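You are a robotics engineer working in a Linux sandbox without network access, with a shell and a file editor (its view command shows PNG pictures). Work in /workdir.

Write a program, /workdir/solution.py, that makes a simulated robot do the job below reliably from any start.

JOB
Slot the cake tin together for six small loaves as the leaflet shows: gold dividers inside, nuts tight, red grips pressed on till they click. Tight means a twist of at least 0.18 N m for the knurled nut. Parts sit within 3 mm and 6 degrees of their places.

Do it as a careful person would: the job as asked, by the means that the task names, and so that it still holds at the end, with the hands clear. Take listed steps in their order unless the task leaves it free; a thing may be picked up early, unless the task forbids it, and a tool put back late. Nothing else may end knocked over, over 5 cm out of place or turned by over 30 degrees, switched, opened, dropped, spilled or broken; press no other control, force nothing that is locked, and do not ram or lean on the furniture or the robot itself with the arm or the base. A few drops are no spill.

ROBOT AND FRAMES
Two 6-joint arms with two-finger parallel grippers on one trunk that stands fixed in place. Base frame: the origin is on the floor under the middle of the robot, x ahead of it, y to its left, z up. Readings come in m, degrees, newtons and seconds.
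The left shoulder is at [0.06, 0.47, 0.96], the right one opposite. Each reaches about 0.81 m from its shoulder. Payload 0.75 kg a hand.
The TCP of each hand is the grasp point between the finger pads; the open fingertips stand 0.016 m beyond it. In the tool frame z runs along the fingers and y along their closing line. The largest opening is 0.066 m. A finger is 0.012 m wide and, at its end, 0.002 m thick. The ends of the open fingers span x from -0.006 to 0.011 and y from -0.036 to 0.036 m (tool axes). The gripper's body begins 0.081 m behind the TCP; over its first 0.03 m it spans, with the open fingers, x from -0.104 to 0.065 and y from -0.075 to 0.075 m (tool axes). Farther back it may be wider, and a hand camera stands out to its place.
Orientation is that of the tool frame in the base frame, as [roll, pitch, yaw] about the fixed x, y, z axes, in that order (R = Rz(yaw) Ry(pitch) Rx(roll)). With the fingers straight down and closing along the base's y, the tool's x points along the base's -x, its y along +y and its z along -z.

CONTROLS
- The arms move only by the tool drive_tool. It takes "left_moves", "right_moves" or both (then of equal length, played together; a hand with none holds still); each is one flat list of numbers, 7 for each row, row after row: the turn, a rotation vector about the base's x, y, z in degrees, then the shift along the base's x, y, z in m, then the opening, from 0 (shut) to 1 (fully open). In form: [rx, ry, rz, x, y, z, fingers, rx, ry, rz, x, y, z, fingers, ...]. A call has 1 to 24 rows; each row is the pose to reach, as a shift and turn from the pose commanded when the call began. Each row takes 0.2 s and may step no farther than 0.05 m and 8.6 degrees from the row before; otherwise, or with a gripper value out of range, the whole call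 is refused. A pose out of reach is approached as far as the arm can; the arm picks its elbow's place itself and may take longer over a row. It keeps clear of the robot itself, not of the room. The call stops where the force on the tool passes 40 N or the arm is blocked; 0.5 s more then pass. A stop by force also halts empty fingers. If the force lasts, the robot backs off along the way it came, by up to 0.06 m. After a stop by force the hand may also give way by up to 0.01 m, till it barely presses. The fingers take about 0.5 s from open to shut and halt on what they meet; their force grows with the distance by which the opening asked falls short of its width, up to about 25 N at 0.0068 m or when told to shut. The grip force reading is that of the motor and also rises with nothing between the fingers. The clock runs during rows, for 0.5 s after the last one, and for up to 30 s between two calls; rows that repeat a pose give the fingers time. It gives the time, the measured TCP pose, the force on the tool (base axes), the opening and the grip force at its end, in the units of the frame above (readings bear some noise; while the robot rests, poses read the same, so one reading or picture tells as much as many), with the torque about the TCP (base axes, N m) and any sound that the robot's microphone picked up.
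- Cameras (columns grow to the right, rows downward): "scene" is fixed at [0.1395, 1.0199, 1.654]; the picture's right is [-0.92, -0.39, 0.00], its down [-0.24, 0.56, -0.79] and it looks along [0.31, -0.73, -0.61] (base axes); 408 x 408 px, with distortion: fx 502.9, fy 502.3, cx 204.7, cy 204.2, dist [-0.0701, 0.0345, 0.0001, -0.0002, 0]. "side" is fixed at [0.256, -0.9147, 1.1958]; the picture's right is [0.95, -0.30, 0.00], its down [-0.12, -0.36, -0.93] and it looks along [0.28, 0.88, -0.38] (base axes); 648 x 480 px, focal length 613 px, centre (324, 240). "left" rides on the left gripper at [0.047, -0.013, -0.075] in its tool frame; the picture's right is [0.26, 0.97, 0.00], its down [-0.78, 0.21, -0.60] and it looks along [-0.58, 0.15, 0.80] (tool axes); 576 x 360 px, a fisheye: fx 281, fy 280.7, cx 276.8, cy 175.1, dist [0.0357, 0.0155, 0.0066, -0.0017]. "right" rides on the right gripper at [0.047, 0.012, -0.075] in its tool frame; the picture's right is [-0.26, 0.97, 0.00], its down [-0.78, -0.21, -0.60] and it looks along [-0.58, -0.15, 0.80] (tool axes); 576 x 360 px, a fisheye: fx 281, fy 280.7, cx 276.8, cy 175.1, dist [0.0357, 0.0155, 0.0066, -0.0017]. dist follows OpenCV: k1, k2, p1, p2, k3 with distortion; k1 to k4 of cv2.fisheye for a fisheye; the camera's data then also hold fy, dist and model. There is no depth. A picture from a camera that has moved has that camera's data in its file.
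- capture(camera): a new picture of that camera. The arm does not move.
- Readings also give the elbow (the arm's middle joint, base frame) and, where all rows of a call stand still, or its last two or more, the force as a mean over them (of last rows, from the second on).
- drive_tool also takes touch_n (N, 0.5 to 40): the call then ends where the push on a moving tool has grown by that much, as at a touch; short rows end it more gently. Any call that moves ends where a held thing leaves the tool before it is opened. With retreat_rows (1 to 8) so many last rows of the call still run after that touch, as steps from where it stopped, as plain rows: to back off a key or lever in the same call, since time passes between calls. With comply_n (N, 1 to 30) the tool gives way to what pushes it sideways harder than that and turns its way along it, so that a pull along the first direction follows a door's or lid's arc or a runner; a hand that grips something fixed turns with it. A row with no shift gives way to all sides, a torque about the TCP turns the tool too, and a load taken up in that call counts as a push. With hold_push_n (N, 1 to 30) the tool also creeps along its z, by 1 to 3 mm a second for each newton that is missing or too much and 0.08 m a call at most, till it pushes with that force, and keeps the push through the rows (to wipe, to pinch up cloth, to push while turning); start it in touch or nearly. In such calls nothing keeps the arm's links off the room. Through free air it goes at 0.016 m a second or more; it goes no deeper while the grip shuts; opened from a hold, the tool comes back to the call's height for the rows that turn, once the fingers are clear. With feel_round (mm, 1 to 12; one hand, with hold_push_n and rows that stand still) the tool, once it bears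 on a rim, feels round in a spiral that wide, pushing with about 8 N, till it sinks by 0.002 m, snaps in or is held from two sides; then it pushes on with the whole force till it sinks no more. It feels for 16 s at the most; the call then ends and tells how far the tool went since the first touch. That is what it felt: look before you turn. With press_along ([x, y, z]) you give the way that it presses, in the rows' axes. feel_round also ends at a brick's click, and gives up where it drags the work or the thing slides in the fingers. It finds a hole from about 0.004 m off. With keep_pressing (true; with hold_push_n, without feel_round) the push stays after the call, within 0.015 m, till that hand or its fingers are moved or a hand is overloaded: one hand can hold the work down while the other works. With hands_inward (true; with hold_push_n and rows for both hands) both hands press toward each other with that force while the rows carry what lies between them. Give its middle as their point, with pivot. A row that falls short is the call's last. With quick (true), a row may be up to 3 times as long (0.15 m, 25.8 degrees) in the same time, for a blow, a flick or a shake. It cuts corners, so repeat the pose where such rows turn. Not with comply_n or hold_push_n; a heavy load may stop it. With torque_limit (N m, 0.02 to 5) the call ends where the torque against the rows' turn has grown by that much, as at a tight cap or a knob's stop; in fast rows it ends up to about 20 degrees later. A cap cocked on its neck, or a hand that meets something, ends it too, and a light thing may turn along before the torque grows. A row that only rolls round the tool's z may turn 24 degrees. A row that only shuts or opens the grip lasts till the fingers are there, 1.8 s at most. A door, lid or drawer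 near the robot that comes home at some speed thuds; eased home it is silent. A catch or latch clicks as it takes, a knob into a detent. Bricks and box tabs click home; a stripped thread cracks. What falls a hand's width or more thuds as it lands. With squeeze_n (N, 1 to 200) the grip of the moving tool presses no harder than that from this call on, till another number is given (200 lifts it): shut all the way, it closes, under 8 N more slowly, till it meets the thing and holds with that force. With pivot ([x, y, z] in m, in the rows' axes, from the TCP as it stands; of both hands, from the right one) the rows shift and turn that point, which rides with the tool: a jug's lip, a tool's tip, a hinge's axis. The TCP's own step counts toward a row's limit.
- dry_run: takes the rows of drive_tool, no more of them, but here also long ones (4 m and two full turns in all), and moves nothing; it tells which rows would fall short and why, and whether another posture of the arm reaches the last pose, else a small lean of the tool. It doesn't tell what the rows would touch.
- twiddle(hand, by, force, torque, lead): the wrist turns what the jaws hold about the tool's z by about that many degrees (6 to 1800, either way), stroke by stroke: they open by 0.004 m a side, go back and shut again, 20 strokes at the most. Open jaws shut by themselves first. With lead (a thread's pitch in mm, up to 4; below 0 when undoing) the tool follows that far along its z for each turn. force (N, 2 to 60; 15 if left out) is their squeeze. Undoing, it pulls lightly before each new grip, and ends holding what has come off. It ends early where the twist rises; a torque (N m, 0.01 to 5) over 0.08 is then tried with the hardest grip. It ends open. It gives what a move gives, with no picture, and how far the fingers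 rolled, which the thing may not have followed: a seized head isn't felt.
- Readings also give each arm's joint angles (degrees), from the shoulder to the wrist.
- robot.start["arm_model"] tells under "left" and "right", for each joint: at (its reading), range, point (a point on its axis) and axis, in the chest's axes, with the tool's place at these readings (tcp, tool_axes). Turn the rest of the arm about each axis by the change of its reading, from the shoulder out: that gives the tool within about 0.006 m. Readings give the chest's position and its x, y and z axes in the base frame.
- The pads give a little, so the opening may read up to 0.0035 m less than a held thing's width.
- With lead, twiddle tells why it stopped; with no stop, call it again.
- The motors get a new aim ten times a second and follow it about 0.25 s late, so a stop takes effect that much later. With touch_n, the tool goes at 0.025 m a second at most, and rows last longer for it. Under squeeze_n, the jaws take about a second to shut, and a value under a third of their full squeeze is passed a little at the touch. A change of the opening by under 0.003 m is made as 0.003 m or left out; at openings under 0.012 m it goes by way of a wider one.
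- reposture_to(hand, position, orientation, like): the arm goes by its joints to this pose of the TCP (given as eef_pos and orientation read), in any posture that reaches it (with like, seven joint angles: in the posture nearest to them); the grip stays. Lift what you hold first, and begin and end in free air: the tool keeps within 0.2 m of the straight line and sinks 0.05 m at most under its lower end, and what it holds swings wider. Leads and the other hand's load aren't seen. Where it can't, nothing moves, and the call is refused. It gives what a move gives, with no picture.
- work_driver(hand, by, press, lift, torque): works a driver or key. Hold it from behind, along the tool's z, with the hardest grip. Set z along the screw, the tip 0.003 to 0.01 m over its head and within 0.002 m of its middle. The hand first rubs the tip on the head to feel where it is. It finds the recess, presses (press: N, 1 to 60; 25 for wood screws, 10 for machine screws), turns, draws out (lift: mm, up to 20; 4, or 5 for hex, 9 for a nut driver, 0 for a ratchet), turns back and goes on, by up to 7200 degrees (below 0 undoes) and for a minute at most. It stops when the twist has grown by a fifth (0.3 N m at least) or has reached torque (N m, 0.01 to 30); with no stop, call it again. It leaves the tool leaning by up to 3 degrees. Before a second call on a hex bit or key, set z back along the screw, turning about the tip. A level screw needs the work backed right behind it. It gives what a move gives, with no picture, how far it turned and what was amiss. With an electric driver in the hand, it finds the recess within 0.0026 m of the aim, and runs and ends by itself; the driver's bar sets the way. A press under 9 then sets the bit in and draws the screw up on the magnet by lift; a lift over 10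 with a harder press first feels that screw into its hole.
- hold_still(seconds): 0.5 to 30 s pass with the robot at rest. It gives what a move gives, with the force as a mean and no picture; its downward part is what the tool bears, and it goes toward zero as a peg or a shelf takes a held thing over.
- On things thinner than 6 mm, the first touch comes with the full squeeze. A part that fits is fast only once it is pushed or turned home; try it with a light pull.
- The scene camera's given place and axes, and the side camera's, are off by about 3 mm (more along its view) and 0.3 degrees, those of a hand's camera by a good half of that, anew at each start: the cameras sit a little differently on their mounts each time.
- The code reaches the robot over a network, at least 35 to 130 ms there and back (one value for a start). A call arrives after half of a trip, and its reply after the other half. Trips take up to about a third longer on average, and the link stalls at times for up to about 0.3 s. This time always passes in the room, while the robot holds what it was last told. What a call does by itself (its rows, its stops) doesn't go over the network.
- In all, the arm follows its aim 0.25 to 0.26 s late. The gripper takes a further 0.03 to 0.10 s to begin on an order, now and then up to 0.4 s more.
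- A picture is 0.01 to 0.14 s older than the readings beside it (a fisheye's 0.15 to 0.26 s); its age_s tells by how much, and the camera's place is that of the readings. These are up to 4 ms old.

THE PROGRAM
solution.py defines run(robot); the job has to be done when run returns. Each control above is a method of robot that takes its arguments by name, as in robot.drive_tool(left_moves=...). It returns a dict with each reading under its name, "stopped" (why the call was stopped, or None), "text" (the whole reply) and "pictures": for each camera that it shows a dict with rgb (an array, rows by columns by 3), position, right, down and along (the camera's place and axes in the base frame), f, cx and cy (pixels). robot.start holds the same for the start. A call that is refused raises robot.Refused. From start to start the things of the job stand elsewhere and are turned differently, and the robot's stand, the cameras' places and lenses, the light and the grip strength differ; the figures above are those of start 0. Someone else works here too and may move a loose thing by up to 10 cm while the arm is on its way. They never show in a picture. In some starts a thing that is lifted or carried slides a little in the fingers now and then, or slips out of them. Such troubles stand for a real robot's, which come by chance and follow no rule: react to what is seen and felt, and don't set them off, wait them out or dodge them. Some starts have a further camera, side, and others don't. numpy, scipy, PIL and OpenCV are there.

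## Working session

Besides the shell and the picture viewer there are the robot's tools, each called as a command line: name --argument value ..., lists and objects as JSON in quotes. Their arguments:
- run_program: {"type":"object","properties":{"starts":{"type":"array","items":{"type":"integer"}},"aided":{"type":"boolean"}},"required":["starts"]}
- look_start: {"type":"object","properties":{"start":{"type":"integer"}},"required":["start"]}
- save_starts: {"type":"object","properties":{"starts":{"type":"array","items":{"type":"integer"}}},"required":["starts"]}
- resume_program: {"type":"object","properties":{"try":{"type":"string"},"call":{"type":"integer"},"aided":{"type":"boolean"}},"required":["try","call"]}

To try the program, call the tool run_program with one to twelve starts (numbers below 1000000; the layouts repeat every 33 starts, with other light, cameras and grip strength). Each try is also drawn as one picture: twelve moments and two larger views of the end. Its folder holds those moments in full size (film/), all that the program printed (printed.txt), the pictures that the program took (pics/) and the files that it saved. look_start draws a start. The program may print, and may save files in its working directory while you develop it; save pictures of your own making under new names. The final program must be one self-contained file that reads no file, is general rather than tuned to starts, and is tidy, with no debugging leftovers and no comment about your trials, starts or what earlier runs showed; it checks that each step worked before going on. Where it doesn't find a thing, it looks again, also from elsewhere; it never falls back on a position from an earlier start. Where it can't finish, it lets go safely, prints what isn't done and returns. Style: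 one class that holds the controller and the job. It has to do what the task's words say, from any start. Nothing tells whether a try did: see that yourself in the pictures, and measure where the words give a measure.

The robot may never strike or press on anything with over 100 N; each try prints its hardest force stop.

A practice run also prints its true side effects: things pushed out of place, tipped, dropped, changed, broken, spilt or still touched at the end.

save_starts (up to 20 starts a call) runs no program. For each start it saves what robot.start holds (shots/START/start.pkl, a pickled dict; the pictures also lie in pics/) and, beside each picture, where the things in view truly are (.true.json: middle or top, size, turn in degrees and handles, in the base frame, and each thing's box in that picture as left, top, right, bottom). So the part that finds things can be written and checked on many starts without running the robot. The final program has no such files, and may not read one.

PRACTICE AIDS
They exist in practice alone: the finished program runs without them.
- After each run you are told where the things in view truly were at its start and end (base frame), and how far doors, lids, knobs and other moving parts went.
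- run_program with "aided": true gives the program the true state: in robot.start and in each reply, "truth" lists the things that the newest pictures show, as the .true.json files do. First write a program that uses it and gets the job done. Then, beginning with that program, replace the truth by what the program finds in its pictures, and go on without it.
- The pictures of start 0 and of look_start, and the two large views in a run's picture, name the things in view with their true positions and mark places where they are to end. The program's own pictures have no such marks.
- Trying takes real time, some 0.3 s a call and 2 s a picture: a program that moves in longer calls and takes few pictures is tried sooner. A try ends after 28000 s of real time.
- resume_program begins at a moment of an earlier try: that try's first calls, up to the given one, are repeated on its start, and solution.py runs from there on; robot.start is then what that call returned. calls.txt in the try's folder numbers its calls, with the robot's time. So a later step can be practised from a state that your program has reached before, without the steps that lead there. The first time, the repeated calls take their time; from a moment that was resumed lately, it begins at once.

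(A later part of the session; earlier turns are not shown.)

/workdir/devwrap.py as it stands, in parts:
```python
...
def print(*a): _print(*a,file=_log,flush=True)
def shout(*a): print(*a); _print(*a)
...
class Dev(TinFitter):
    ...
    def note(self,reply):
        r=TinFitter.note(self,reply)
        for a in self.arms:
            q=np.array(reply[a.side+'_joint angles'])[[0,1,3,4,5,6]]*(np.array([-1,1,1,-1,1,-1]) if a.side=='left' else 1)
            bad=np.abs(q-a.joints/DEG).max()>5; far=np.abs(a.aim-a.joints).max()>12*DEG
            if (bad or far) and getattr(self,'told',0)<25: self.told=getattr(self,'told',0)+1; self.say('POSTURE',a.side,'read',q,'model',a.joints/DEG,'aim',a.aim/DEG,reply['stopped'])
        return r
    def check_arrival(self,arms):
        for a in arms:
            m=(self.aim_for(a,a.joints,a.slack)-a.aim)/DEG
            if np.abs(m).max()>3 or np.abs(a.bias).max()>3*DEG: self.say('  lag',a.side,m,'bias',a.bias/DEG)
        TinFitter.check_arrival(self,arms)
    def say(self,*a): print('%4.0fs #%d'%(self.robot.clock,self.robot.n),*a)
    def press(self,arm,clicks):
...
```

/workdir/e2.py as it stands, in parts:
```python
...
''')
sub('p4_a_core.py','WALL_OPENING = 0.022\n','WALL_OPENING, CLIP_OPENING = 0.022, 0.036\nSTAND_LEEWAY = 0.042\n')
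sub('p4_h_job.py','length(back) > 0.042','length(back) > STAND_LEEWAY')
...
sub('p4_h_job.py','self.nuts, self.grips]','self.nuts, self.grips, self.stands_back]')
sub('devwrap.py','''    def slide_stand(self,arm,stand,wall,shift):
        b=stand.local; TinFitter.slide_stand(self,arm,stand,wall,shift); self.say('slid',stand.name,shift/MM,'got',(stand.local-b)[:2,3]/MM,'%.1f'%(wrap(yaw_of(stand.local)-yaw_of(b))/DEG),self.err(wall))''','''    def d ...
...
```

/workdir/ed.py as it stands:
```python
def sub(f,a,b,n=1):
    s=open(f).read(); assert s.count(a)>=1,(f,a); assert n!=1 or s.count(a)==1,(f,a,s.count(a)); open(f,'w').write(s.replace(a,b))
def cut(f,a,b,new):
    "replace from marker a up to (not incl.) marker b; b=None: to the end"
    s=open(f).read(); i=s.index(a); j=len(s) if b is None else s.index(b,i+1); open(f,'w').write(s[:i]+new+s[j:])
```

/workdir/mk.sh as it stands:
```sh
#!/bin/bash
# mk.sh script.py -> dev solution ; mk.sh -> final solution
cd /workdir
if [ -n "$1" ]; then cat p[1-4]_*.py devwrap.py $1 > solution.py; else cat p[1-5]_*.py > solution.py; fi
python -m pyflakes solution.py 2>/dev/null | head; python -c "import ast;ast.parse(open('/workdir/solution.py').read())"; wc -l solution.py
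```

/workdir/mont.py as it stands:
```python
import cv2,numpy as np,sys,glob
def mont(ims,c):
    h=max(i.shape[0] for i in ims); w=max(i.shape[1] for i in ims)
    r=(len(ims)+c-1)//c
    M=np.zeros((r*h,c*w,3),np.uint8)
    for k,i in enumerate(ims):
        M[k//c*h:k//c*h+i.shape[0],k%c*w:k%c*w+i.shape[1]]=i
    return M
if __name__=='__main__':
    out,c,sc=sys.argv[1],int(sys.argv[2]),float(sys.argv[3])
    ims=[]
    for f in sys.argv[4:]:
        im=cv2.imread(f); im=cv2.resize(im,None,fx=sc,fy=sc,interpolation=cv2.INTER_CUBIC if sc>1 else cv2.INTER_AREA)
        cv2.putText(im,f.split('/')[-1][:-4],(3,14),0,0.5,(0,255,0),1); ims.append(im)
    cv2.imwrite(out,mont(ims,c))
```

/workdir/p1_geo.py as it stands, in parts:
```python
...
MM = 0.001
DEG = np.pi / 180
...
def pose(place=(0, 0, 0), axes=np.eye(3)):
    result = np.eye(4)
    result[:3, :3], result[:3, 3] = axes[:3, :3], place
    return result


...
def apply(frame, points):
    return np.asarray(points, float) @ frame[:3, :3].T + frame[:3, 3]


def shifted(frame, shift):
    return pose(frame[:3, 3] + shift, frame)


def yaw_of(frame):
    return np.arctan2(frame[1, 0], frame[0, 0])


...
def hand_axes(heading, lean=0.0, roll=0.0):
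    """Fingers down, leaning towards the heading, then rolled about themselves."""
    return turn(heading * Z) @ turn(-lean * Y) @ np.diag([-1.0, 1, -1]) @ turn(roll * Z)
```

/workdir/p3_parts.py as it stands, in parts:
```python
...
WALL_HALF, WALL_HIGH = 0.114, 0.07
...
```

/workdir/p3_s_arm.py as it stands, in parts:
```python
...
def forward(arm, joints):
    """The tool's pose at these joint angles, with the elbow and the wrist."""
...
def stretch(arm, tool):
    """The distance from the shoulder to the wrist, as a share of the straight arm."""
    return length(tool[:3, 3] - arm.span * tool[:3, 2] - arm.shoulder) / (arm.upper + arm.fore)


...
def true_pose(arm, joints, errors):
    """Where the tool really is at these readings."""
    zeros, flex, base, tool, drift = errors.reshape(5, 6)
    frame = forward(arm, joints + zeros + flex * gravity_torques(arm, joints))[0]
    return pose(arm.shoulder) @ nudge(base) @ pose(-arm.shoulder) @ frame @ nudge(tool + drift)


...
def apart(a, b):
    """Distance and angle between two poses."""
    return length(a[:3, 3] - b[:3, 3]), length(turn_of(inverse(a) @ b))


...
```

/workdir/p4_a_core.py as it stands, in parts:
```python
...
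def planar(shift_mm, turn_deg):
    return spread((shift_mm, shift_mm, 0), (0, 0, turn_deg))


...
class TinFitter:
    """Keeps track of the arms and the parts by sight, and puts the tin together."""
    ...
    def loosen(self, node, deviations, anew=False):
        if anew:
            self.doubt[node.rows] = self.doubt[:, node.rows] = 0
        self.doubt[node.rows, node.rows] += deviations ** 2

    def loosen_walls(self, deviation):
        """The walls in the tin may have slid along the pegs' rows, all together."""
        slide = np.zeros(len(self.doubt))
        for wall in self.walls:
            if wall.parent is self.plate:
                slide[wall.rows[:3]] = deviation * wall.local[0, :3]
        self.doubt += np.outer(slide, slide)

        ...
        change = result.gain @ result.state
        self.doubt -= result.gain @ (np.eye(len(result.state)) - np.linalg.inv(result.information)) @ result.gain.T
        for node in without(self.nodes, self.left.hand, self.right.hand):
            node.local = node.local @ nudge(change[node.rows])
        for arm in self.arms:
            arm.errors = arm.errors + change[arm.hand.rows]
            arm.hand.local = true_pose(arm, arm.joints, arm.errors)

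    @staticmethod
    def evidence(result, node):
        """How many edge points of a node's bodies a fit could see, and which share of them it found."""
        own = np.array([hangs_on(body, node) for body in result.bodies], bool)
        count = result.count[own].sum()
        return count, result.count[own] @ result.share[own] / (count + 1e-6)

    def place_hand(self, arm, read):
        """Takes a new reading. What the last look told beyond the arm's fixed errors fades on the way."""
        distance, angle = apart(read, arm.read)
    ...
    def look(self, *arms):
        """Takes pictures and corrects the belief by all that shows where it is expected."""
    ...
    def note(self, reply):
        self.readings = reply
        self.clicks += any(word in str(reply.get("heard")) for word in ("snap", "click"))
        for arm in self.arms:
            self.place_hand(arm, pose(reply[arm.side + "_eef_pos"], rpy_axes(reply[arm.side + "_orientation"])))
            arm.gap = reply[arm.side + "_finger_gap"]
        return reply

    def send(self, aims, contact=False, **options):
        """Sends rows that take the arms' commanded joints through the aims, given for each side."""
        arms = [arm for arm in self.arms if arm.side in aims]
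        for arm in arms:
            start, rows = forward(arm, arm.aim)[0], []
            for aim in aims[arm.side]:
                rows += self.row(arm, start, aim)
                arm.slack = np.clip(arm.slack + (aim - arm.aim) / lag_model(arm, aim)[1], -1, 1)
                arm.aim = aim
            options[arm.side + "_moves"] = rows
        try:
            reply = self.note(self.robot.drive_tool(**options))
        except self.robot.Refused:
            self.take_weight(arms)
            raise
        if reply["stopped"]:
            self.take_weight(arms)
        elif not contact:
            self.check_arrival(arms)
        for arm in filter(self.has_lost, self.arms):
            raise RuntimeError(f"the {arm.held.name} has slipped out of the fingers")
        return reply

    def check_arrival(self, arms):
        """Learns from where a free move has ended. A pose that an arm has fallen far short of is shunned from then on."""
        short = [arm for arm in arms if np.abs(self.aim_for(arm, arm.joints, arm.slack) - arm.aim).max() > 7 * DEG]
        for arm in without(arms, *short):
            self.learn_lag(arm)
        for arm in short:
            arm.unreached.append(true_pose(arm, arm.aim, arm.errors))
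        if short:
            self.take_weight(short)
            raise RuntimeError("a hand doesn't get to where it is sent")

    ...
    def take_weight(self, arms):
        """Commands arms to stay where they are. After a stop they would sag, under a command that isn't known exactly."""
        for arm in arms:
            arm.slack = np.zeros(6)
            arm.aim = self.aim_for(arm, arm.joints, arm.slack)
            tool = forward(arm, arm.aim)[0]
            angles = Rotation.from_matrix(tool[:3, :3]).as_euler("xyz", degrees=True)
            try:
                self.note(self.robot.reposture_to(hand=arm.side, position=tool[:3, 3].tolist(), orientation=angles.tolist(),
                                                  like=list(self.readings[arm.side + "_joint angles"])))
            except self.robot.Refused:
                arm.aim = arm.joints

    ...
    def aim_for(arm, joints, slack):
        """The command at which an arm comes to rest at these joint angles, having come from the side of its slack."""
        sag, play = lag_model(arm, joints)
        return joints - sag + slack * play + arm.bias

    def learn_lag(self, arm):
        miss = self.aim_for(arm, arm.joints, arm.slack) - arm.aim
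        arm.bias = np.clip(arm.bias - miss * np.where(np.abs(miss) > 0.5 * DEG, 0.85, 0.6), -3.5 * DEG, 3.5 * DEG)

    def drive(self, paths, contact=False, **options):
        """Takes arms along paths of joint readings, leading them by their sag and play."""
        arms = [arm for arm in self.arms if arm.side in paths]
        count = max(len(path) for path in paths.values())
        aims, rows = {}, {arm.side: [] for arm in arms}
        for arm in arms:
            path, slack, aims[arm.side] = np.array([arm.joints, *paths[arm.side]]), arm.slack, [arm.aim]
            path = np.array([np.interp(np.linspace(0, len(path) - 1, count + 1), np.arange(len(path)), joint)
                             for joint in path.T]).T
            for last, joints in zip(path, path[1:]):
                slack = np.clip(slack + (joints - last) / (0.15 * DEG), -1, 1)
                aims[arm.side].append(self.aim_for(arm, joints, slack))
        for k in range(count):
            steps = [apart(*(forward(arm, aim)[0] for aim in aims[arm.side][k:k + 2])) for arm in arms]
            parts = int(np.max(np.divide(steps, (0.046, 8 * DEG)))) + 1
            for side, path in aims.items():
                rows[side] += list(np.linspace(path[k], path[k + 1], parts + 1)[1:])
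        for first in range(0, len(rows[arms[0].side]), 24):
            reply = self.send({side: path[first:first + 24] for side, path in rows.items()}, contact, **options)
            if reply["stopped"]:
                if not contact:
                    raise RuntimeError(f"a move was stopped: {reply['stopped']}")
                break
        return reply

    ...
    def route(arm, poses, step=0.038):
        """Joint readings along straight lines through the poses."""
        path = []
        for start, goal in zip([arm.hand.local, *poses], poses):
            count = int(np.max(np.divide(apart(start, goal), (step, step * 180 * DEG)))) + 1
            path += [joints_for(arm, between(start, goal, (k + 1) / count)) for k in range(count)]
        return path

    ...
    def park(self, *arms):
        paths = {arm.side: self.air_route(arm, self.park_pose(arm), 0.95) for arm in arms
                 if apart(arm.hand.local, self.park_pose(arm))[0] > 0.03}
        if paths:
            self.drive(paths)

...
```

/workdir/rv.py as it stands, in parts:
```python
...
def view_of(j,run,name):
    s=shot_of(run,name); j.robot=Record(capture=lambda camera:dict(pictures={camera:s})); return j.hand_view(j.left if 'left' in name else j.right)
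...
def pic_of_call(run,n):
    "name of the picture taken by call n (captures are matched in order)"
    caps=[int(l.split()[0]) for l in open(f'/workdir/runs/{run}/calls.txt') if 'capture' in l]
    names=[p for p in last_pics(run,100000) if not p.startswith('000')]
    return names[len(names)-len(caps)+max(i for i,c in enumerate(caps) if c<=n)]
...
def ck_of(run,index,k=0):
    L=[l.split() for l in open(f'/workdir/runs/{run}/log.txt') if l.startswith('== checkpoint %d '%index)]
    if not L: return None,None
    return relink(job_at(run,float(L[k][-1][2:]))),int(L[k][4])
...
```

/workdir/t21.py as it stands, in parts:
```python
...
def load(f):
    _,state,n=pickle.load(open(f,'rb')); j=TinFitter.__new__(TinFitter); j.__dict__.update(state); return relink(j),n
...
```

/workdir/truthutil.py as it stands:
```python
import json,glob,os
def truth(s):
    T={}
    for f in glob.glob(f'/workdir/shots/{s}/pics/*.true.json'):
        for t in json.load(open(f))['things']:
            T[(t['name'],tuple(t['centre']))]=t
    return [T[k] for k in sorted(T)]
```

```bash
cd /workdir && python - <<'EOF'
from rv import *
np.set_printoptions(precision=1,suppress=True,linewidth=200)
B=[]
for f in sorted(glob.glob('runs/05[01]_*/ck_*.pkl')+glob.glob('runs/04[5-9]_*/ck_*.pkl')):
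    if '47' in f.split('/')[1][4:]: continue
    i,s,n=pickle.load(open(f,'rb'))
    for a in s['arms']:
        if np.abs(a.bias).max()>2.5*DEG: print(f,i,n,a.side,a.bias/DEG)
        else: B.append(a.bias/DEG)
B=np.array(B); print(len(B),np.abs(B).max(0),B.std(0))
EOF
cat lg.sh; grep -v "^   look" runs/051_start37/log.txt | sed -n '/checkpoint 5/,$p' | cut -c1-200 | head -70
```

```text
runs/045_start35/ck_1199.20.pkl 6 903 right [ 0.3 -1.2 -2.6 -0.1  0.4  0.5]
runs/045_start35/ck_1431.00.pkl 7 1044 right [ 0.2 -1.3 -3.3 -0.3 -0.1  0.6]
runs/045_start35/ck_1571.60.pkl 7 1127 right [-0.4 -1.4 -3.4  0.   0.7  0. ]
runs/045_start35/ck_1688.30.pkl 8 1207 right [-0.1 -1.4 -3.  -0.2 -0.1  0.1]
runs/045_start35/ck_1701.30.pkl 9 1214 right [ 0.9 -1.9 -3.5 -0.1  0.9  1.4]
runs/045_start37/ck_1491.70.pkl 7 1084 right [-1.3  0.3 -4.4  3.   3.3  0.3]
runs/045_start37/ck_1796.60.pkl 9 1280 right [-0.1 -1.4 -2.9  0.1  0.7  1. ]
runs/045_start38/ck_1404.70.pkl 7 987 right [-2.3 -2.4 -1.1  1.6 -0.6 -2.6]
runs/045_start38/ck_1541.00.pkl 9 1081 right [-0.6 -0.9 -4.2 -0.3  1.1  0. ]
runs/045_start41/ck_1392.10.pkl 6 961 right [-3.   1.6 -1.6 -0.4 -0.3 -1.7]
runs/045_start41/ck_1504.00.pkl 6 1007 right [-3.   1.6 -1.7 -0.3 -0.4 -1.7]
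runs/045_start41/ck_1616.30.pkl 6 1053 right [-3.2  1.7 -1.6 -0.4 -0.6 -1.9]
runs/045_start41/ck_1727.50.pkl 6 1099 right [-3.2  1.7 -1.5 -0.2 -0.7 -2.1]
runs/045_start41/ck_9999.pkl 0 1137 right [-3.2  1.7 -1.5 -0.2 -0.7 -2.1]
runs/045_start52/ck_1148.00.pkl 6 849 right [-0.5 -0.8 -3.  -0.2  0.6 -0.4]
runs/045_start52/ck_1402.50.pkl 7 1017 right [-0.4 -1.1 -2.7 -0.1 -0.  -0.2]
runs/045_start52/ck_1723.40.pkl 9 1235 right [-0.  -0.5 -5.3 -0.2  2.   0.4]
runs/045_start55/ck_1407.80.pkl 6 983 right [-0.5 -1.   3.  -1.3 -2.8  0.6]
runs/045_start55/ck_1527.50.pkl 6 1029 right [-0.5 -0.9  3.  -1.2 -2.8  0.5]
runs/045_start55/ck_1648.40.pkl 6 1075 right [-0.5 -1.   3.3 -1.3 -2.8  0.3]
runs/045_start55/ck_1767.20.pkl 6 1121 right [-0.5 -1.1  3.4 -1.3 -2.9  0.3]
runs/045_start55/ck_1887.20.pkl 6 1167 right [-0.4 -1.1  3.5 -1.3 -2.8  0.4]
runs/045_start55/ck_9999.pkl 0 1205 right [-0.4 -1.1  3.5 -1.3 -2.8  0.4]
runs/045_start61/ck_1006.80.pkl 6 720 right [-0.5 -1.  -2.6 -0.2  0.7 -0.6]
runs/045_start61/ck_1438.60.pkl 8 1007 right [-0.8 -0.9 -3.4  0.2  1.  -0.6]
runs/045_start61/ck_1452.20.pkl 9 1014 right [-0.1 -0.6 -4.4 -0.2  2.  -0.1]
runs/045_start64/ck_1434.70.pkl 6 849 right [ 1.3 -1.4 -2.5 -0.2  1.3  1.5]
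runs/045_start64/ck_1584.10.pkl 6 895 right [ 1.4 -1.3 -2.6 -0.1  1.4  1.5]
runs/045_start64/ck_1842.40.pkl 6 963 right [ 1.3 -1.3 -2.6 -0.   1.3  1.5]
runs/045_start64/ck_1989.90.pkl 6 1009 right [ 1.4 -1.2 -2.6  0.   1.4  1.5]
runs/045_start64/ck_2139.00.pkl 6 1055 right [ 1.5 -1.2 -2.6 -0.1  1.4  1.6]
runs/045_start64/ck_9999.pkl 0 1093 right [ 1.5 -1.2 -2.6 -0.1  1.4  1.6]
runs/051_start43/ck_9999.pkl 0 568 right [ 0.4 -2.5 -3.1 -0.3  1.3  0.1]
runs/051_start55/ck_1258.30.pkl 6 908 right [-2.6 -1.4 -1.5 -1.   0.4 -0.1]
runs/051_start55/ck_1578.00.pkl 6 1087 left [-1.   1.9 -7.7  1.6  7.1 -1.3]
runs/051_start55/ck_1578.00.pkl 6 1087 right [-4.   1.4 -5.5 -1.1  1.2 -1.7]
runs/051_start55/ck_1706.70.pkl 6 1137 left [-0.8  2.3 -8.1  1.3  7.3 -0.7]
runs/051_start55/ck_1706.70.pkl 6 1137 right [-4.   1.5 -5.6 -1.1  1.2 -1.7]
runs/051_start55/ck_1826.70.pkl 6 1187 left [-0.9  2.3 -7.9  1.5  7.3 -0.8]
runs/051_start55/ck_1826.70.pkl 6 1187 right [-4.1  1.5 -5.6 -1.   1.2 -1.7]
runs/051_start55/ck_9999.pkl 0 1229 left [-1.   1.8 -7.4  1.8  6.9 -1.5]
runs/051_start55/ck_9999.pkl 0 1229 right [-4.1  1.5 -5.6 -1.   1.2 -1.7]
runs/051_start58/ck_1019.10.pkl 6 729 right [-0.   0.1 -4.9 -0.3  1.8  0.1]
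runs/051_start58/ck_1047.50.pkl 6 753 right [ 0.   0.5 -5.1 -0.3  1.8  0. ]
runs/051_start58/ck_1075.40.pkl 6 776 right [-0.   0.4 -5.1 -0.3  1.9  0. ]
runs/051_start58/ck_989.00.pkl 6 704 right [ 0.  -0.  -3.9 -0.3  1.3  0.1]
runs/051_start58/ck_9999.pkl 0 784 right [-0.   0.4 -5.1 -0.3  1.9  0. ]
runs/051_start64/ck_1219.90.pkl 6 784 left [ -3.3  -0.7  14.1   9.8 -13.  -10.4]
runs/051_start64/ck_1448.10.pkl 6 898 left [ -3.4  -0.5  13.7  10.  -12.8 -10.5]
runs/051_start64/ck_9999.pkl 0 937 left [-0.5  5.9  2.3 -0.5 -2.  -0.9]
468 [2.3 2.1 2.4 1.7 1.2 1.8] [0.4 0.4 0.6 0.3 0.3 0.3]
#!/bin/bash
# lg.sh run [from-pattern]: condensed log
grep -v -E "checkpoint|^ *[0-9]+s #[0-9]+    " runs/$1/log.txt | sed -n "/${2:-offset}/,\$p" | sed -E 's/ RuntimeError.*\/([a-z_]+:[0-9]+\/[a-z_]+:[0-9]+)$/ \1/' | awk '/lower left/{printf "%s ", $5; next}{print}' | cut -c1-${3:-170}
== checkpoint 5 call 300 t=374
 412s #336 lowered left -0.4 in 21 calls seat err 0.4 [ 0.7 -0.2  0.1  0.1 -0.2 -0.2] t0 []
 461s #379 lowered left -0.2 in 27 calls seat err 0.0 [ 0.8  1.1 -0.1 -0.  -0.1  0. ] t0 []
 465s #383  offset 0.7 grid [0.2 0.2 0.2] max 1.1
== checkpoint 6 call 384 t=467
 513s #421   lower left 6.3 [ 1.1 -1. ] Fz 14.4
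 521s #430   lower left 5.3 [-0.7 -2.4] Fz 16.6
 527s #438   lower left 5.8 [0.6 0.7] Fz 13.9
 533s #445   lower left 5.6 [-0.1 -0.3] Fz 16.2
 538s #450   lower left 5.5 [-0.  -1.2] Fz 11.1
 545s #459   lower left 5.5 [-0.1 -0.4] Fz 16.1
 550s #465   lower left 1.3 [-0.   0.2] Fz 10.7
 557s #469   started True [0.2 0.3]
 639s #508    5.7 5.1 4.4 3.6 2.7 -157:9/4 -72:5/7 | z 1.6 twist 0.03 walk [ 3.1  5.5 -0.7] gap 24.0
 659s #521    -156:8/3 -72:5/2 11:-1/5 66:4/-22S 71:25/32 73:29/30 | z 1.2 twist 0.27 walk [ 2.2  1.1 -0.8] gap 24.0
 663s #526 nut True ['159@821', '-', '-', '-'] [ 1.8 -2.9  0. ] y0.4 t0 grid [-3.5  0.3  0.2] max 3.9
== checkpoint 6 call 527 t=665
 709s #564   lower left 7.0 [1.8 1.3] Fz 16.1
 716s #572   lower left 3.1 [ 0.7 -0.8] Fz 15.0
 722s #576   started True [0.1 0.4]
 797s #609    5.3 4.4 3.6 2.7 -157:13/4 -73:14/6 10:10/5 94:9/4 162:13/3 | z 0.8 twist 0.03 walk [-1.8 -0.2  0.4] gap 24.0
 824s #622    -157:4/2 -73:14/1 10:13/5 94:3/4 159:3/-13S 161:16/14 | z 0.1 twist 0.02 walk [-2.2 -0.3  0.3] gap 24.0
 839s #633    -157:11/10 -151:25/23 -149:33/24 -147:28/24 -145:35/28 -143:42/30 | z 0.1 twist 0.27 walk [-0.5  0.6  0.2] gap 24.0
 843s #638 nut True ['159@821', '-', '-', '217@821'] [ 1.6 -2.2  0. ] y0.5 t0 grid [-3.5 -0.1  0.2] max 4.2
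== checkpoint 6 call 639 t=845
 890s #663 turned [385.   55.5] 2 off [2.5 0.6] -1.8 [ 0.5 -2.9  0. ] y-0.3 t0 ['157@821', '-', '-', '217@821']
 948s #703   lower left 6.0 [ 1.4 -2.2] Fz 15.7
 952s #708   lower left 4.5 [ 0.5 -1.1] Fz 17.1
 958s #712   started True [0.7 0.8]
1042s #753    5.1 4.3 3.5 2.6 -156:6/2 -73:12/4 11:4/3 95:10/5 161:17/7 | z 0.7 twist 0.04 walk [-2.   1.4 -0.6] gap 24.0
1065s #763    -157:9/4 -73:6/3 10:6/4 94:6/6 160:3/-8S | z 0.0 twist 0.03 walk [-0.9  0.6 -0.3] gap 24.0
1080s #776    -156:4/1 -154:3/-12S -149:24/19 -146:34/28 -144:40/37 | z 0.1 twist 0.27 walk [0.3 0.8 0.4] gap 24.0
1083s #781 nut True ['157@821', '68@821', '-', '216@821'] [ 0.8 -2.9  0. ] y-0.2 t0 grid [-3.6 -0.1  0.2] max 4.2
== checkpoint 6 call 782 t=1085
1085s #782 move nut [279.1 469.9 752.1] [ 3.1 -2.1 -0.9] y-37.0 t30
1105s #795   lower left -1.5 [-0.2 -0.4] Fz 3.3
1110s #800  moved True [(array([343. , 377.1, 754.8]), '[ 1.  -1.9 -0.2] y60.0 t0')]
1161s #843   lower left 7.1 [ 1.5 -0.9] Fz 14.2
1169s #852   lower left 2.8 [0.5 0.8] Fz 14.0
1177s #856   started True [ 0.2 -0. ]
1271s #900    6.3 5.4 4.5 3.6 2.7 -156:8/-3 -72:8/3 11:7/4 94:10/3 157:1/-9S 162:14/10 | z 1.0 twist 0.02 walk [ 0.4 -0.5 -0.7] gap 24.0
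1284s #910    -157:9/5 -148:3/-28S -144:35/30 -141:37/35 | z 0.9 twist 0.29 walk [-0.4  2.3  0.1] gap 24.0
1288s #915 nut True ['158@821', '69@821', '190@821', '219@821'] [ 0.9 -1.9  0. ] y0.5 t0 grid [-3.6  0.7  0.2] max 4.3
== checkpoint 6 call 916 t=1290
== checkpoint 7 call 916 t=1290
1290s #916 move grip [421.4 396.2 756. ] [ 1.4 -2.8  0. ] y0.4 t90
1327s #933   lower left 0.5 [-0.2 -0. ] Fz 1.4
1332s #938  moved True [(array([389.7, 351.8, 759.2]), '[ 0.7 -3.2  0.2] y-0.1 t0')]
1362s #954  held [ 0.5 -2.8 -1.2] y-0.2 t0 | plate [ 0.7 -1.9  0. ] y0.5 t0 | pad [-0.1 -0.4 -0.8 -0.2  0.9  0. ]
1369s #962  held [ 0.7 -2.9 -0.5] y-0.4 t1 | plate [ 0.8 -1.8  0. ] y0.6 t0 | pad [-0.1 -0.3 -0.9 -0.3  0.9 -0. ]
1378s #971   lower left 0.1 [-0.3  0.2] Fz 1.2
   [sound] 1387s #980 snap
1388s #981  press True steps 9 sank 0.4 lean 8
1390s #985 grip grid [-3.9  0.   0.2] max 4.2
== checkpoint 7 call 986 t=1393
1393s #986 move grip [387.2 266.6 755.8] [ 2.2 -1.4 -0.2] y-0.4 t90
1433s #1005   lower left 1.0 [-0.2 -0.7] Fz 2.2
1439s #1010  moved True [(array([412.4, 288.7, 759.3]), '[ 1.4 -3.3  0.3] y0.0 t0')]
1471s #1029 !! RuntimeError grips:2655/fit_all:2649/fit_grip_on:2769/fit_grip_on:2514/set_grip:2488/see_held:2740/see_held:2153
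Trouble: can't see the grip in the hand
1484s #1037   lower left -1.6 [-1.1  1. ] Fz 1.6
1493s #1044 recovered [ 0.9 -2.6  0. ] y0.5 t0
== checkpoint 7 call 1045 t=1494
1515s #1065  held [ 0.4 -2.3 -0.5] y0.3 t0 | plate [ 1.  -2.7  0. ] y0.5 t0 | pad [-0.8 -0.7 -0.6 -0.2 -1.3  0.1]
1526s #1079 !! RuntimeError grips:2655/fit_all:2649/fit_grip_on:2769/fit_grip_on:2514/set_grip:2488/see_held:2740/see_held:2153
Trouble: can't see the grip in the hand
1538s #1086   lower left 0.6 [0.3 2.3] Fz 1.1
1546s #1093 recovered [ 1.  -2.6  0. ] y0.5 t0
== checkpoint 7 call 1094 t=1548
1566s #1112  held [ 1.7 -2.3 -0.6] y0.5 t0 | plate [ 1.1 -2.6  0. ] y0.5 t0 | pad [-1.8 -0.7 -1.8 -0.2  3.3 -0.3]
```

```bash
cd /workdir && cat > s8.py <<'EOF'
VERBOSE=0; KEEP=False; MOST=0
def script(j,index):
    j.take_weight(j.arms); arm=j.left; j.park(j.right)
    def show(tag,r): print(tag,'miss',(j.aim_for(arm,arm.joints,arm.slack)-arm.aim)/DEG,{k:v for k,v in r.items() if k not in('pictures','text') and not k.startswith(('left_','right_','chest'))},r['text'][:200].replace('\n',' | '))
    def mv(tool,tag):
        r=j.drive({'left':j.route(arm,[tool])},True); show(tag,r)
    home=pose((0.3,0.45,0.98),hand_axes(0)); mv(home,'home')
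    for x in (0.2,0.17): 
        mv(pose((x,0.45,0.86),hand_axes(0)),'near %.2f'%x); mv(home,'home'); j.take_weight([arm]); mv(shifted(home,0.02*X),'home2')
    for x in (0.6,0.62,0.63,0.64,0.65):
        t=pose((x,0.45,1.0),hand_axes(0)); print('stretch %.3f'%stretch(arm,t))
        mv(t,'far %.2f'%x); mv(home,'home'); j.take_weight([arm]); mv(shifted(home,0.02*X),'home2')
    shout('END')
EOF
./mk.sh s8.py
```

```text
2912 solution.py
```

run_program --starts '[47]'

```text
start 47: the program ran to its end; ended at 51 s after 32 calls; force stops 0; side effects: none; picture: runs/056_start47/film.png
truly, at the start (base frame, m): tin floor plate middle [0.455, -0.038, 0.782], turned -86.0 degrees; side wall middle [0.465, 0.28, 0.783], turned -90.0 degrees; side wall middle [0.575, 0.28, 0.783], turned -90.0 degrees; middle divider middle [0.52, 0.28, 0.783], turned -90.0 degrees; end wall middle [0.447, -0.232, 0.783], turned 1.0 degrees; end wall middle [0.449, -0.352, 0.783], turned 1.0 degrees; cross divider middle [0.448, -0.292, 0.783], turned 1.0 degrees; cross divider middle [0.451, -0.412, 0.783], turned 1.0 degrees; knurled nut middle [0.412, 0.393, 0.755], turned 3.0 degrees; knurled nut middle [0.467, 0.465, 0.747], turned 143.0 degrees; knurled nut middle [0.301, 0.215, 0.755], turned 176.0 degrees; knurled nut middle [0.28, 0.155, 0.754], turned 50.0 degrees; tin grip middle [0.347, 0.492, 0.748], turned 87.0 degrees; tin grip middle [0.393, 0.225, 0.759], turned -90.0 degrees; small wall stand middle [0.445, 0.28, 0.754], turned -90.0 degrees; large wall stand middle [0.449, -0.322, 0.754], turned -89.0 degrees
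truly, at the end (base frame, m): tin floor plate middle [0.455, -0.038, 0.782], turned -86.0 degrees; side wall middle [0.465, 0.28, 0.783], turned -90.0 degrees; side wall middle [0.575, 0.28, 0.783], turned -90.0 degrees; middle divider middle [0.52, 0.28, 0.783], turned -90.0 degrees; end wall middle [0.447, -0.232, 0.783], turned 1.0 degrees; end wall middle [0.449, -0.352, 0.783], turned 1.0 degrees; cross divider middle [0.448, -0.292, 0.783], turned 1.0 degrees; cross divider middle [0.451, -0.412, 0.783], turned 1.0 degrees; knurled nut middle [0.412, 0.393, 0.755], turned 3.0 degrees; knurled nut middle [0.467, 0.465, 0.747], turned 143.0 degrees; knurled nut middle [0.301, 0.215, 0.755], turned 176.0 degrees; knurled nut middle [0.28, 0.155, 0.754], turned 50.0 degrees; tin grip middle [0.347, 0.492, 0.748], turned 87.0 degrees; tin grip middle [0.393, 0.225, 0.759], turned -90.0 degrees; small wall stand middle [0.445, 0.28, 0.754], turned -90.0 degrees; large wall stand middle [0.449, -0.322, 0.754], turned -89.0 degrees
END
```

```bash
cd /workdir && cut -c1-520 runs/056_start47/log.txt
```

```text
home miss [-0.3  0.1 -0.4  0.1 -0.2 -0.4] {'stopped': None, 'clock': 7.0, "left joints allow a turn about the tool's z of": [180.0, -170.0]} clock: 7.0 | left_eef_pos: [0.3023, 0.4487, 0.9813] | left_orientation: [-180.0, 0.4, -179.9] | left_ft_force: [3.7, -0.8, 0.8] | left_wrist_torque: [-0.09, 0.16, 0.05] | left_finger_gap: 0.066 | left_grip_force:
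near 0.20 miss [ 0.1  0.6 -0.2  0.  -0.5  0.2] {'stopped': None, 'clock': 8.7, "left joints allow a turn about the tool's z of": [30.0, -20.0]} clock: 8.7 | left_eef_pos: [0.2021, 0.4499, 0.8594] | left_orientation: [180.0, 0.1, 179.8] | left_ft_force: [3.7, -0.9, -0.4] | left_wrist_torque: [0.08, 0.09, -0.02] | left_finger_gap: 0.066 | left_grip_force: 
home miss [-0.5  0.3  0.1  0.1 -0.3 -0.4] {'stopped': None, 'clock': 10.3, "left joints allow a turn about the tool's z of": [180.0, -170.0]} clock: 10.3 | left_eef_pos: [0.3007, 0.4482, 0.9785] | left_orientation: [179.9, 0.0, 179.9] | left_ft_force: [-2.8, 1.1, -2.0] | left_wrist_torque: [-0.05, -0.12, 0.03] | left_finger_gap: 0.066 | left_grip_force
home2 miss [ 0.1  0.1 -0.2  0.1  0.   0.1] {'stopped': None, 'clock': 11.9, "left joints allow a turn about the tool's z of": [180.0, -170.0]} clock: 11.9 | left_eef_pos: [0.321, 0.4509, 0.9806] | left_orientation: [179.9, 0.1, 180.0] | left_ft_force: [-4.1, 0.7, -0.1] | left_wrist_torque: [0.02, 0.09, -0.01] | left_finger_gap: 0.066 | left_grip_force: 
near 0.17 miss [ 1.1  1.2 -3.1  0.   1.7  1. ] {'stopped': None, 'clock': 13.8, 'left hand out of reach, approached as far as the arm can': "row 6 (row 6: the arm would meet the robot's body; short by 0.014 m and 0.0 degrees)", "left joints allow a turn about the tool's z of": [10.0, 0.0]} clock: 13.8 | left_eef_pos: [0.1821, 0.4503, 0.8706] | left_orientation: [-180.0, 0.1, -179.9] | left_ft_force: [3.9, 0.1, 0.7] | left_wrist_torque: [0.05, 0.12, -0.04] | left_finger_gap: 0.066 | left_grip_force:
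home miss [ 0.7  1.5 -2.9 -0.   1.5  0.7] {'stopped': None, 'clock': 15.7, "left joints allow a turn about the tool's z of": [180.0, -170.0]} clock: 15.7 | left_eef_pos: [0.3097, 0.4521, 0.988] | left_orientation: [180.0, -0.1, -180.0] | left_ft_force: [-2.8, -0.8, -1.9] | left_wrist_torque: [0.05, -0.11, -0.01] | left_finger_gap: 0.066 | left_grip_for
home2 miss [ 0.   0.2 -0.3 -0.   0.3 -0.1] {'stopped': None, 'clock': 17.3, "left joints allow a turn about the tool's z of": [180.0, -170.0]} clock: 17.3 | left_eef_pos: [0.3203, 0.45, 0.9806] | left_orientation: [180.0, -0.2, -179.9] | left_ft_force: [-3.1, 0.4, -0.5] | left_wrist_torque: [0.05, 0.15, -0.01] | left_finger_gap: 0.066 | left_grip_force:
stretch 0.976
far 0.60 miss [-0.1  0.1  0.3 -0.  -0.1 -0.1] {'stopped': None, 'clock': 19.5, "left joints allow a turn about the tool's z of": [170.0, -170.0]} clock: 19.5 | left_eef_pos: [0.5995, 0.4492, 0.9978] | left_orientation: [180.0, -0.3, -180.0] | left_ft_force: [-8.8, -0.6, -2.7] | left_wrist_torque: [0.01, -0.07, 0.0] | left_finger_gap: 0.066 | left_grip_forc
home miss [ 0.   0.3 -0.7  0.1  0.2 -0.2] {'stopped': None, 'clock': 21.7, "left joints allow a turn about the tool's z of": [180.0, -170.0]} clock: 21.7 | left_eef_pos: [0.3033, 0.4503, 0.9821] | left_orientation: [179.9, 0.3, -179.8] | left_ft_force: [3.7, 0.1, 1.0] | left_wrist_torque: [-0.08, -0.12, 0.02] | left_finger_gap: 0.066 | left_grip_force:
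home2 miss [ 0.1 -0.1  0.2  0.2 -0.  -0.1] {'stopped': None, 'clock': 23.4, "left joints allow a turn about the tool's z of": [180.0, -170.0]} clock: 23.4 | left_eef_pos: [0.3194, 0.451, 0.9797] | left_orientation: [179.8, 0.0, -179.9] | left_ft_force: [-3.2, -0.4, -1.1] | left_wrist_torque: [0.01, 0.12, 0.01] | left_finger_gap: 0.066 | left_grip_force:
stretch 1.006
far 0.62 miss [-0.2 -2.9  6.9  0.1 -3.7 -0.4] {'stopped': None, 'clock': 25.9, "left joints allow a turn about the tool's z of": [170.0, -170.0]} clock: 25.9 | left_eef_pos: [0.6167, 0.4486, 0.9933] | left_orientation: [179.9, -0.3, -179.8] | left_ft_force: [-6.4, -0.5, -2.3] | left_wrist_torque: [0.03, -0.11, 0.05] | left_finger_gap: 0.066 | left_grip_for
home miss [ 0.2  0.4 -0.7  0.   0.2 -0. ] {'stopped': None, 'clock': 28.6, "left joints allow a turn about the tool's z of": [180.0, -170.0]} clock: 28.6 | left_eef_pos: [0.303, 0.4505, 0.9817] | left_orientation: [-180.0, 0.1, -179.8] | left_ft_force: [2.5, -0.4, 0.2] | left_wrist_torque: [0.02, -0.19, -0.02] | left_finger_gap: 0.066 | left_grip_force
home2 miss [-0.  -0.  -0.  -0.   0.2 -0.2] {'stopped': None, 'clock': 30.2, "left joints allow a turn about the tool's z of": [180.0, -170.0]} clock: 30.2 | left_eef_pos: [0.3195, 0.45, 0.9803] | left_orientation: [-180.0, -0.1, -179.8] | left_ft_force: [-2.3, 0.2, -1.6] | left_wrist_torque: [0.07, 0.17, 0.0] | left_finger_gap: 0.066 | left_grip_force: 
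stretch 1.021
far 0.63 miss [-0.2 -3.2  6.7 -0.  -3.6 -0.3] {'stopped': None, 'clock': 32.7, "left joints allow a turn about the tool's z of": [170.0, -170.0]} clock: 32.7 | left_eef_pos: [0.6182, 0.4484, 0.9932] | left_orientation: [-180.0, 0.1, -179.9] | left_ft_force: [-5.4, 1.0, -1.0] | left_wrist_torque: [-0.06, -0.06, 0.0] | left_finger_gap: 0.066 | left_grip_forc
home miss [-0.1  0.2  0.   0.  -0.4 -0. ] {'stopped': None, 'clock': 35.4, "left joints allow a turn about the tool's z of": [180.0, -170.0]} clock: 35.4 | left_eef_pos: [0.3014, 0.4495, 0.979] | left_orientation: [-180.0, 0.2, 179.9] | left_ft_force: [3.7, -0.4, 0.5] | left_wrist_torque: [0.06, -0.21, 0.0] | left_finger_gap: 0.066 | left_grip_force: 0
home2 miss [ 0.2  0.  -0.  -0.   0.   0.4] {'stopped': None, 'clock': 37.0, "left joints allow a turn about the tool's z of": [180.0, -170.0]} clock: 37.0 | left_eef_pos: [0.3202, 0.4507, 0.9801] | left_orientation: [-180.0, 0.0, 179.8] | left_ft_force: [-3.9, 0.4, -1.6] | left_wrist_torque: [0.04, 0.08, 0.0] | left_finger_gap: 0.066 | left_grip_force: 
stretch 1.036
far 0.64 miss [ 0.  -4.4  9.  -0.  -4.7  0.3] {'stopped': None, 'clock': 39.4, "left joints allow a turn about the tool's z of": [170.0, -170.0]} clock: 39.4 | left_eef_pos: [0.6185, 0.4512, 0.9905] | left_orientation: [-180.0, 0.1, 179.7] | left_ft_force: [-6.8, 0.4, -1.0] | left_wrist_torque: [-0.02, -0.1, -0.02] | left_finger_gap: 0.066 | left_grip_forc
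home miss [ 0.4  0.5 -0.2  0.  -0.5  0.3] {'stopped': None, 'clock': 42.1, "left joints allow a turn about the tool's z of": [180.0, -170.0]} clock: 42.1 | left_eef_pos: [0.3033, 0.4517, 0.9792] | left_orientation: [180.0, 0.3, -179.9] | left_ft_force: [3.8, -0.7, 1.1] | left_wrist_torque: [-0.04, -0.18, 0.04] | left_finger_gap: 0.066 | left_grip_force
home2 miss [ 0.1 -0.2  0.3 -0.  -0.1  0.2] {'stopped': None, 'clock': 43.7, "left joints allow a turn about the tool's z of": [180.0, -170.0]} clock: 43.7 | left_eef_pos: [0.3186, 0.4508, 0.9794] | left_orientation: [180.0, 0.0, -180.0] | left_ft_force: [-3.1, 1.2, -1.1] | left_wrist_torque: [0.03, 0.16, 0.0] | left_finger_gap: 0.066 | left_grip_force: 
stretch 1.052
  46s #29 POSTURE left read [ -1.9  51.5  22.5  -0.  106.4  -1.9] model [ -1.9  51.3  22.9  -0.  106.1  -1.9] aim [ -1.8  56.6  10.2  -0.  112.3  -1.8] None
far 0.65 miss [ 0.  -5.4 11.7 -0.  -6.   0. ] {'stopped': None, 'clock': 46.2, "left joints allow a turn about the tool's z of": [170.0, -170.0]} clock: 46.2 | left_eef_pos: [0.6188, 0.4514, 0.983] | left_orientation: [180.0, -0.3, 180.0] | left_ft_force: [-8.9, 1.0, -2.1] | left_wrist_torque: [0.06, -0.12, 0.02] | left_finger_gap: 0.066 | left_grip_force:
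home miss [-0.1  0.3 -0.6  0.  -0.1 -0.3] {'stopped': None, 'clock': 49.0, "left joints allow a turn about the tool's z of": [180.0, -170.0]} clock: 49.0 | left_eef_pos: [0.3036, 0.4494, 0.9821] | left_orientation: [180.0, 0.5, -179.8] | left_ft_force: [3.8, 0.1, -0.5] | left_wrist_torque: [-0.09, -0.15, 0.02] | left_finger_gap: 0.066 | left_grip_force
home2 miss [-0.2 -0.3  0.2 -0.  -0.1 -0.3] {'stopped': None, 'clock': 50.6, "left joints allow a turn about the tool's z of": [180.0, -170.0]} clock: 50.6 | left_eef_pos: [0.3193, 0.4491, 0.9803] | left_orientation: [180.0, 0.2, -179.9] | left_ft_force: [-3.4, -0.1, -1.9] | left_wrist_torque: [0.05, 0.15, -0.02] | left_finger_gap: 0.066 | left_grip_forc
END
end calls 32 t 50.6
```

```bash
cd /workdir && python - <<'EOF'
from ed import *
f='p4_a_core.py'
cut(f,'''        if reply["stopped"]:
            self.take_weight(arms)
        elif not contact:
            self.check_arrival(arms)''','''        for arm in filter(self.has_lost, self.arms):
            raise''','''        short = [arm for arm in arms if f"{arm.side} hand out of reach" in reply["text"]]
        for arm in filter(self.is_far_short, short):
            arm.unreached.append(true_pose(arm, arm.aim, arm.errors))
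            reply["stopped"] = "out of reach"
        if reply["stopped"] or short:
            self.take_weight(arms if reply["stopped"] else short)
        elif not contact:
            for arm in arms:
                self.learn_lag(arm)
''')
cut(f,'    def check_arrival(self, arms):','''    @staticmethod
    def has_lost''','''    def is_far_short(self, arm):
        return apart(*(forward(arm, aim)[0] for aim in (arm.aim, self.aim_for(arm, arm.joints, arm.slack))))[0] > 0.015

''')
sub(f,'-3.5 * DEG, 3.5 * DEG)','-2.5 * DEG, 2.5 * DEG)')
sub(f,'for first in range(0, len(rows[arms[0].side]), 24):','for first in range(0, max(1, len(rows[arms[0].side]) - 1), 23):')
sub(f,'''"""Commands arms to stay where they are. After a stop they would sag, under a command that isn't known exactly."""''','''"""Commands arms to stay where they are. After a stop or a shortfall, their command isn't known exactly."""''')
cut('devwrap.py','    def check_arrival(self,arms):','    def say(self,*a)','''    def learn_lag(self,a):
        m=(self.aim_for(a,a.joints,a.slack)-a.aim)/DEG; TinFitter.learn_lag(self,a)
        if np.abs(a.bias).max()>2.4*DEG and getattr(self,'told',0)<12: self.told=getattr(self,'told',0)+1; self.say('  lag',a.side,m,'bias',a.bias/DEG,self.where())
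    def where(self):
        import traceback; return '/'.join(f.name for f in traceback.extract_stack()[-9:-2] if f.name not in('send','drive','call','note','learn_lag'))
''')
sub('devwrap.py','''        r=TinFitter.note(self,reply)
''','''        r=TinFitter.note(self,reply)
        for k,v in reply.items():
            if 'out of reach' in k and k!='text': self.say('SHORT',k[0],str(v)[-90:],self.where(),self.left.hand.local[:3,3]/MM,self.right.hand.local[:3,3]/MM)
''')
EOF
sed -n '/def send/,/def take_weight/p' p4_a_core.py; cat mock.py; cat simall.sh
```

```text
    def send(self, aims, contact=False, **options):
        """Sends rows that take the arms' commanded joints through the aims, given for each side."""
        arms = [arm for arm in self.arms if arm.side in aims]
        for arm in arms:
            start, rows = forward(arm, arm.aim)[0], []
            for aim in aims[arm.side]:
                rows += self.row(arm, start, aim)
                arm.slack = np.clip(arm.slack + (aim - arm.aim) / lag_model(arm, aim)[1], -1, 1)
                arm.aim = aim
            options[arm.side + "_moves"] = rows
        try:
            reply = self.note(self.robot.drive_tool(**options))
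        except self.robot.Refused:
            self.take_weight(arms)
            raise
        short = [arm for arm in arms if f"{arm.side} hand out of reach" in reply["text"]]
        for arm in filter(self.is_far_short, short):
            arm.unreached.append(true_pose(arm, arm.aim, arm.errors))
            reply["stopped"] = "out of reach"
        if reply["stopped"] or short:
            self.take_weight(arms if reply["stopped"] else short)
        elif not contact:
            for arm in arms:
                self.learn_lag(arm)
        for arm in filter(self.has_lost, self.arms):
            raise RuntimeError(f"the {arm.held.name} has slipped out of the fingers")
        return reply

    def is_far_short(self, arm):
        return apart(*(forward(arm, aim)[0] for aim in (arm.aim, self.aim_for(arm, arm.joints, arm.slack))))[0] > 0.015

    @staticmethod
    def has_lost(arm):
        return arm.held is not None and arm.gap < arm.grasp / 2

    def take_weight(self, arms):
import pickle,sys,glob,traceback
exec(''.join(open(f).read() for f in sorted(glob.glob('/workdir/p[1-4]_*.py'))))
from truthutil import truth
np.set_printoptions(precision=3,suppress=True,linewidth=200)
time=Record(sleep=lambda s:0,time=__import__('time').time)
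class Mock:
    """frozen: arms stay, real start pictures. Else kinematic."""
    def __init__(self,s,frozen):
        self.start=pickle.load(open(f'/workdir/shots/{s}/start.pkl','rb')); self.frozen=frozen; self.clock=0; self.n=0; self.watch=None
        self.geo={h:arm_geometry(self.start,h) for h in('left','right')}; self.cmd={}; self.q={}; self.gap={h:0.066 for h in self.geo}
        for h,a in self.geo.items():
            self.q[h]=backward(a,pose(self.start[h+'_eef_pos'],rpy_axes(self.start[h+'_orientation']))); self.cmd[h]=forward(a,self.q[h]-lag_model(a,self.q[h])[0])[0]
    def capture(self,camera): self.n+=1; return dict(pictures={camera:self.start['pictures'][camera]})
    def drive_tool(self,**k):
        self.n+=1; r=dict(stopped=None,text='',sounds=[]); M={h:np.reshape(k.get(h+'_moves',[]),(-1,7)) for h in self.geo}; rows=max(map(len,M.values())); assert 0<rows<=24; S=dict(self.cmd)
        for i in range(rows):
          for h,a in self.geo.items():
            if len(M[h]):
                row=M[h][i]; s=S[h]; last=self.cmd[h]
                p=pose(s[:3,3]+row[3:6],turn(row[:3]*DEG)@s[:3,:3]); d,t=apart(p,last); rv=turn_of(inverse(last)@p)
                assert d<=0.05 and (t<=8.6*DEG or (t<=24*DEG and length(rv[:2])<1*DEG)) or self.frozen,(d,t/DEG); assert 0<=row[6]<=1
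                self.cmd[h]=p; self.gap[h]=row[6]*OPEN
                if not self.frozen:
                    q=backward(a,p); sag,play=lag_model(a,q); self.q[h]=np.clip(self.q[h],q+sag-play,q+sag+play)
                    if self.watch: self.watch(h,forward(a,self.q[h])[0],self.q[h],self.gap[h])
        for h,a in self.geo.items():
            T=forward(a,self.q[h])[0]
            r[h+'_eef_pos']=T[:3,3]; r[h+'_orientation']=Rotation.from_matrix(T[:3,:3]).as_euler('xyz',degrees=True); r[h+'_finger_gap']=0.066 if self.frozen else self.gap[h]
            r[h+'_ft_force']=r[h+'_wrist_torque']=np.zeros(3)
        self.clock+=0.2*rows+0.6; r['clock']=self.clock
        return r
#!/bin/bash
cd /workdir
(python sim.py $(seq 0 2 32) > o1.txt 2>&1 &  python sim.py $(seq 1 2 31) > o2.txt 2>&1; wait)
cat o1.txt o2.txt | sort -n | sed -e 's/[lr]([-0-9,.]*) //g' -e 's/move_grip roll/g/g' -e 's/move_nut/mn/g' -e 's/slide_[ls][0-9]* //g' -e 's/turn/T/g' -e 's/nut0/n/g' -e 's/press/P/g' -e 's/cpu[0-9]* //' -e 's/ n[0-9][0-9][0-9]*//'
```

```bash
cd /workdir && ls runs/051_start37/pics | sed -n 200,206p; cat > t23.py <<'EOF'
from rv import *
np.set_printoptions(precision=1,suppress=True,linewidth=200)
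run=sys.argv[1]; j,c0=ck_of(run,6); c1=int(sys.argv[2])
for a in j.arms: a.unreached=[]
caps=[int(l.split()[0]) for l in open(f'runs/{run}/calls.txt') if 'capture' in l and c0<int(l.split()[0])<c1]
for c in caps:
    p=pic_of_call(run,c)
    if 'left' not in p and 'right' not in p: continue
    v=view_of(j,run,p); j.views=lambda *a,**k:[v]
    j.loosen(j.plate,planar(1.5,0.5)); j.loosen_walls(1.0*MM); r=j.look()
    print(c,p[-5:],'%.2f'%r.total,'off %.1f'%(np.mean([apply(w.local,WALL_HIGH/2*Z)[0]-w.seat[0,3] for w in j.large.walls])/MM),j.plate.local[:2,3]/MM,'%.1f'%(yaw_of(j.plate.local)/DEG))
EOF
python t23.py 051_start37 528; grep -h "nut True" runs/04[5-9]*/log.txt runs/05[01]*/log.txt | grep -E "\['[0-9]+@821', '-', '-', '-'\]|\['-', '-', '-', '[0-9]+@821'\]|\['-', '[0-9]+@821', '-', '-'\]|\['-', '-', '[0-9]+@821', '-'\]" | sed 's/.*grid//' | tr '\n' ';'
```

```text
190_right.png
193_left.json
193_left.png
206_left.json
206_left.png
207_right.json
207_right.png
386 _left 0.78 off -0.5 [386.7  18.3] 131.7
395 right 0.80 off -0.4 [386.9  18.5] 131.6
406 _left 0.58 off -2.5 [388.   17.5] 131.5
413 _left 0.58 off -2.1 [388.   17.5] 131.6
422 _left 0.58 off -2.1 [388.1  17.5] 131.6
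431 _left 0.59 off -2.3 [388.1  17.4] 131.6
439 _left 0.60 off -2.5 [388.1  17.3] 131.6
446 _left 0.60 off -2.4 [388.3  17.4] 131.7
451 _left 0.57 off -2.6 [388.   17.3] 131.7
460 _left 0.59 off -2.5 [388.3  17.5] 131.7
472 _left 0.48 off -0.9 [387.3  17.9] 131.3
480 _left 0.50 off -1.0 [386.8  19.1] 130.9
485 _left 0.50 off -1.2 [386.7  19.8] 130.7
493 _left 0.50 off -1.2 [386.3  20. ] 130.6
500 _left 0.51 off -1.5 [386.1  21.1] 130.4
505 _left 0.48 off -1.7 [386.  21.] 130.5
511 _left 0.46 off -2.0 [384.9  24.2] 129.9
525 _left 0.69 off -4.0 [385.5  25.2] 129.5
526 right 0.69 off -3.8 [385.1  25.4] 129.4
 [0.3 0.7 0.2] max 1.3; [-0.9 -0.4  0.2] max 1.8; [-0.1 -0.3  0.2] max 1.4; [ 0.  -0.   0.2] max 0.5; [ 0.4 -0.4  0.2] max 1.0; [-0.1 -0.3  0.2] max 0.8; [ 0.5 -0.2  0.2] max 1.1; [-0.9 -0.5  0.2] max 1.4; [-0.   1.   0.2] max 1.4; [-3.5  0.3  0.2] max 3.9; [0.9 0.1 0.2] max 1.6; [-0.3 -0.1  0.2] max 1.2; [ 1.  -0.6  0.2] max 1.9; [ 0.6 -0.4  0.2] max 1.5; [ 0.3 -0.5  0.2] max 1.4; [ 0.  -0.   0.2] max 0.7; [-0.3 -0.5  0.2] max 1.3;
```

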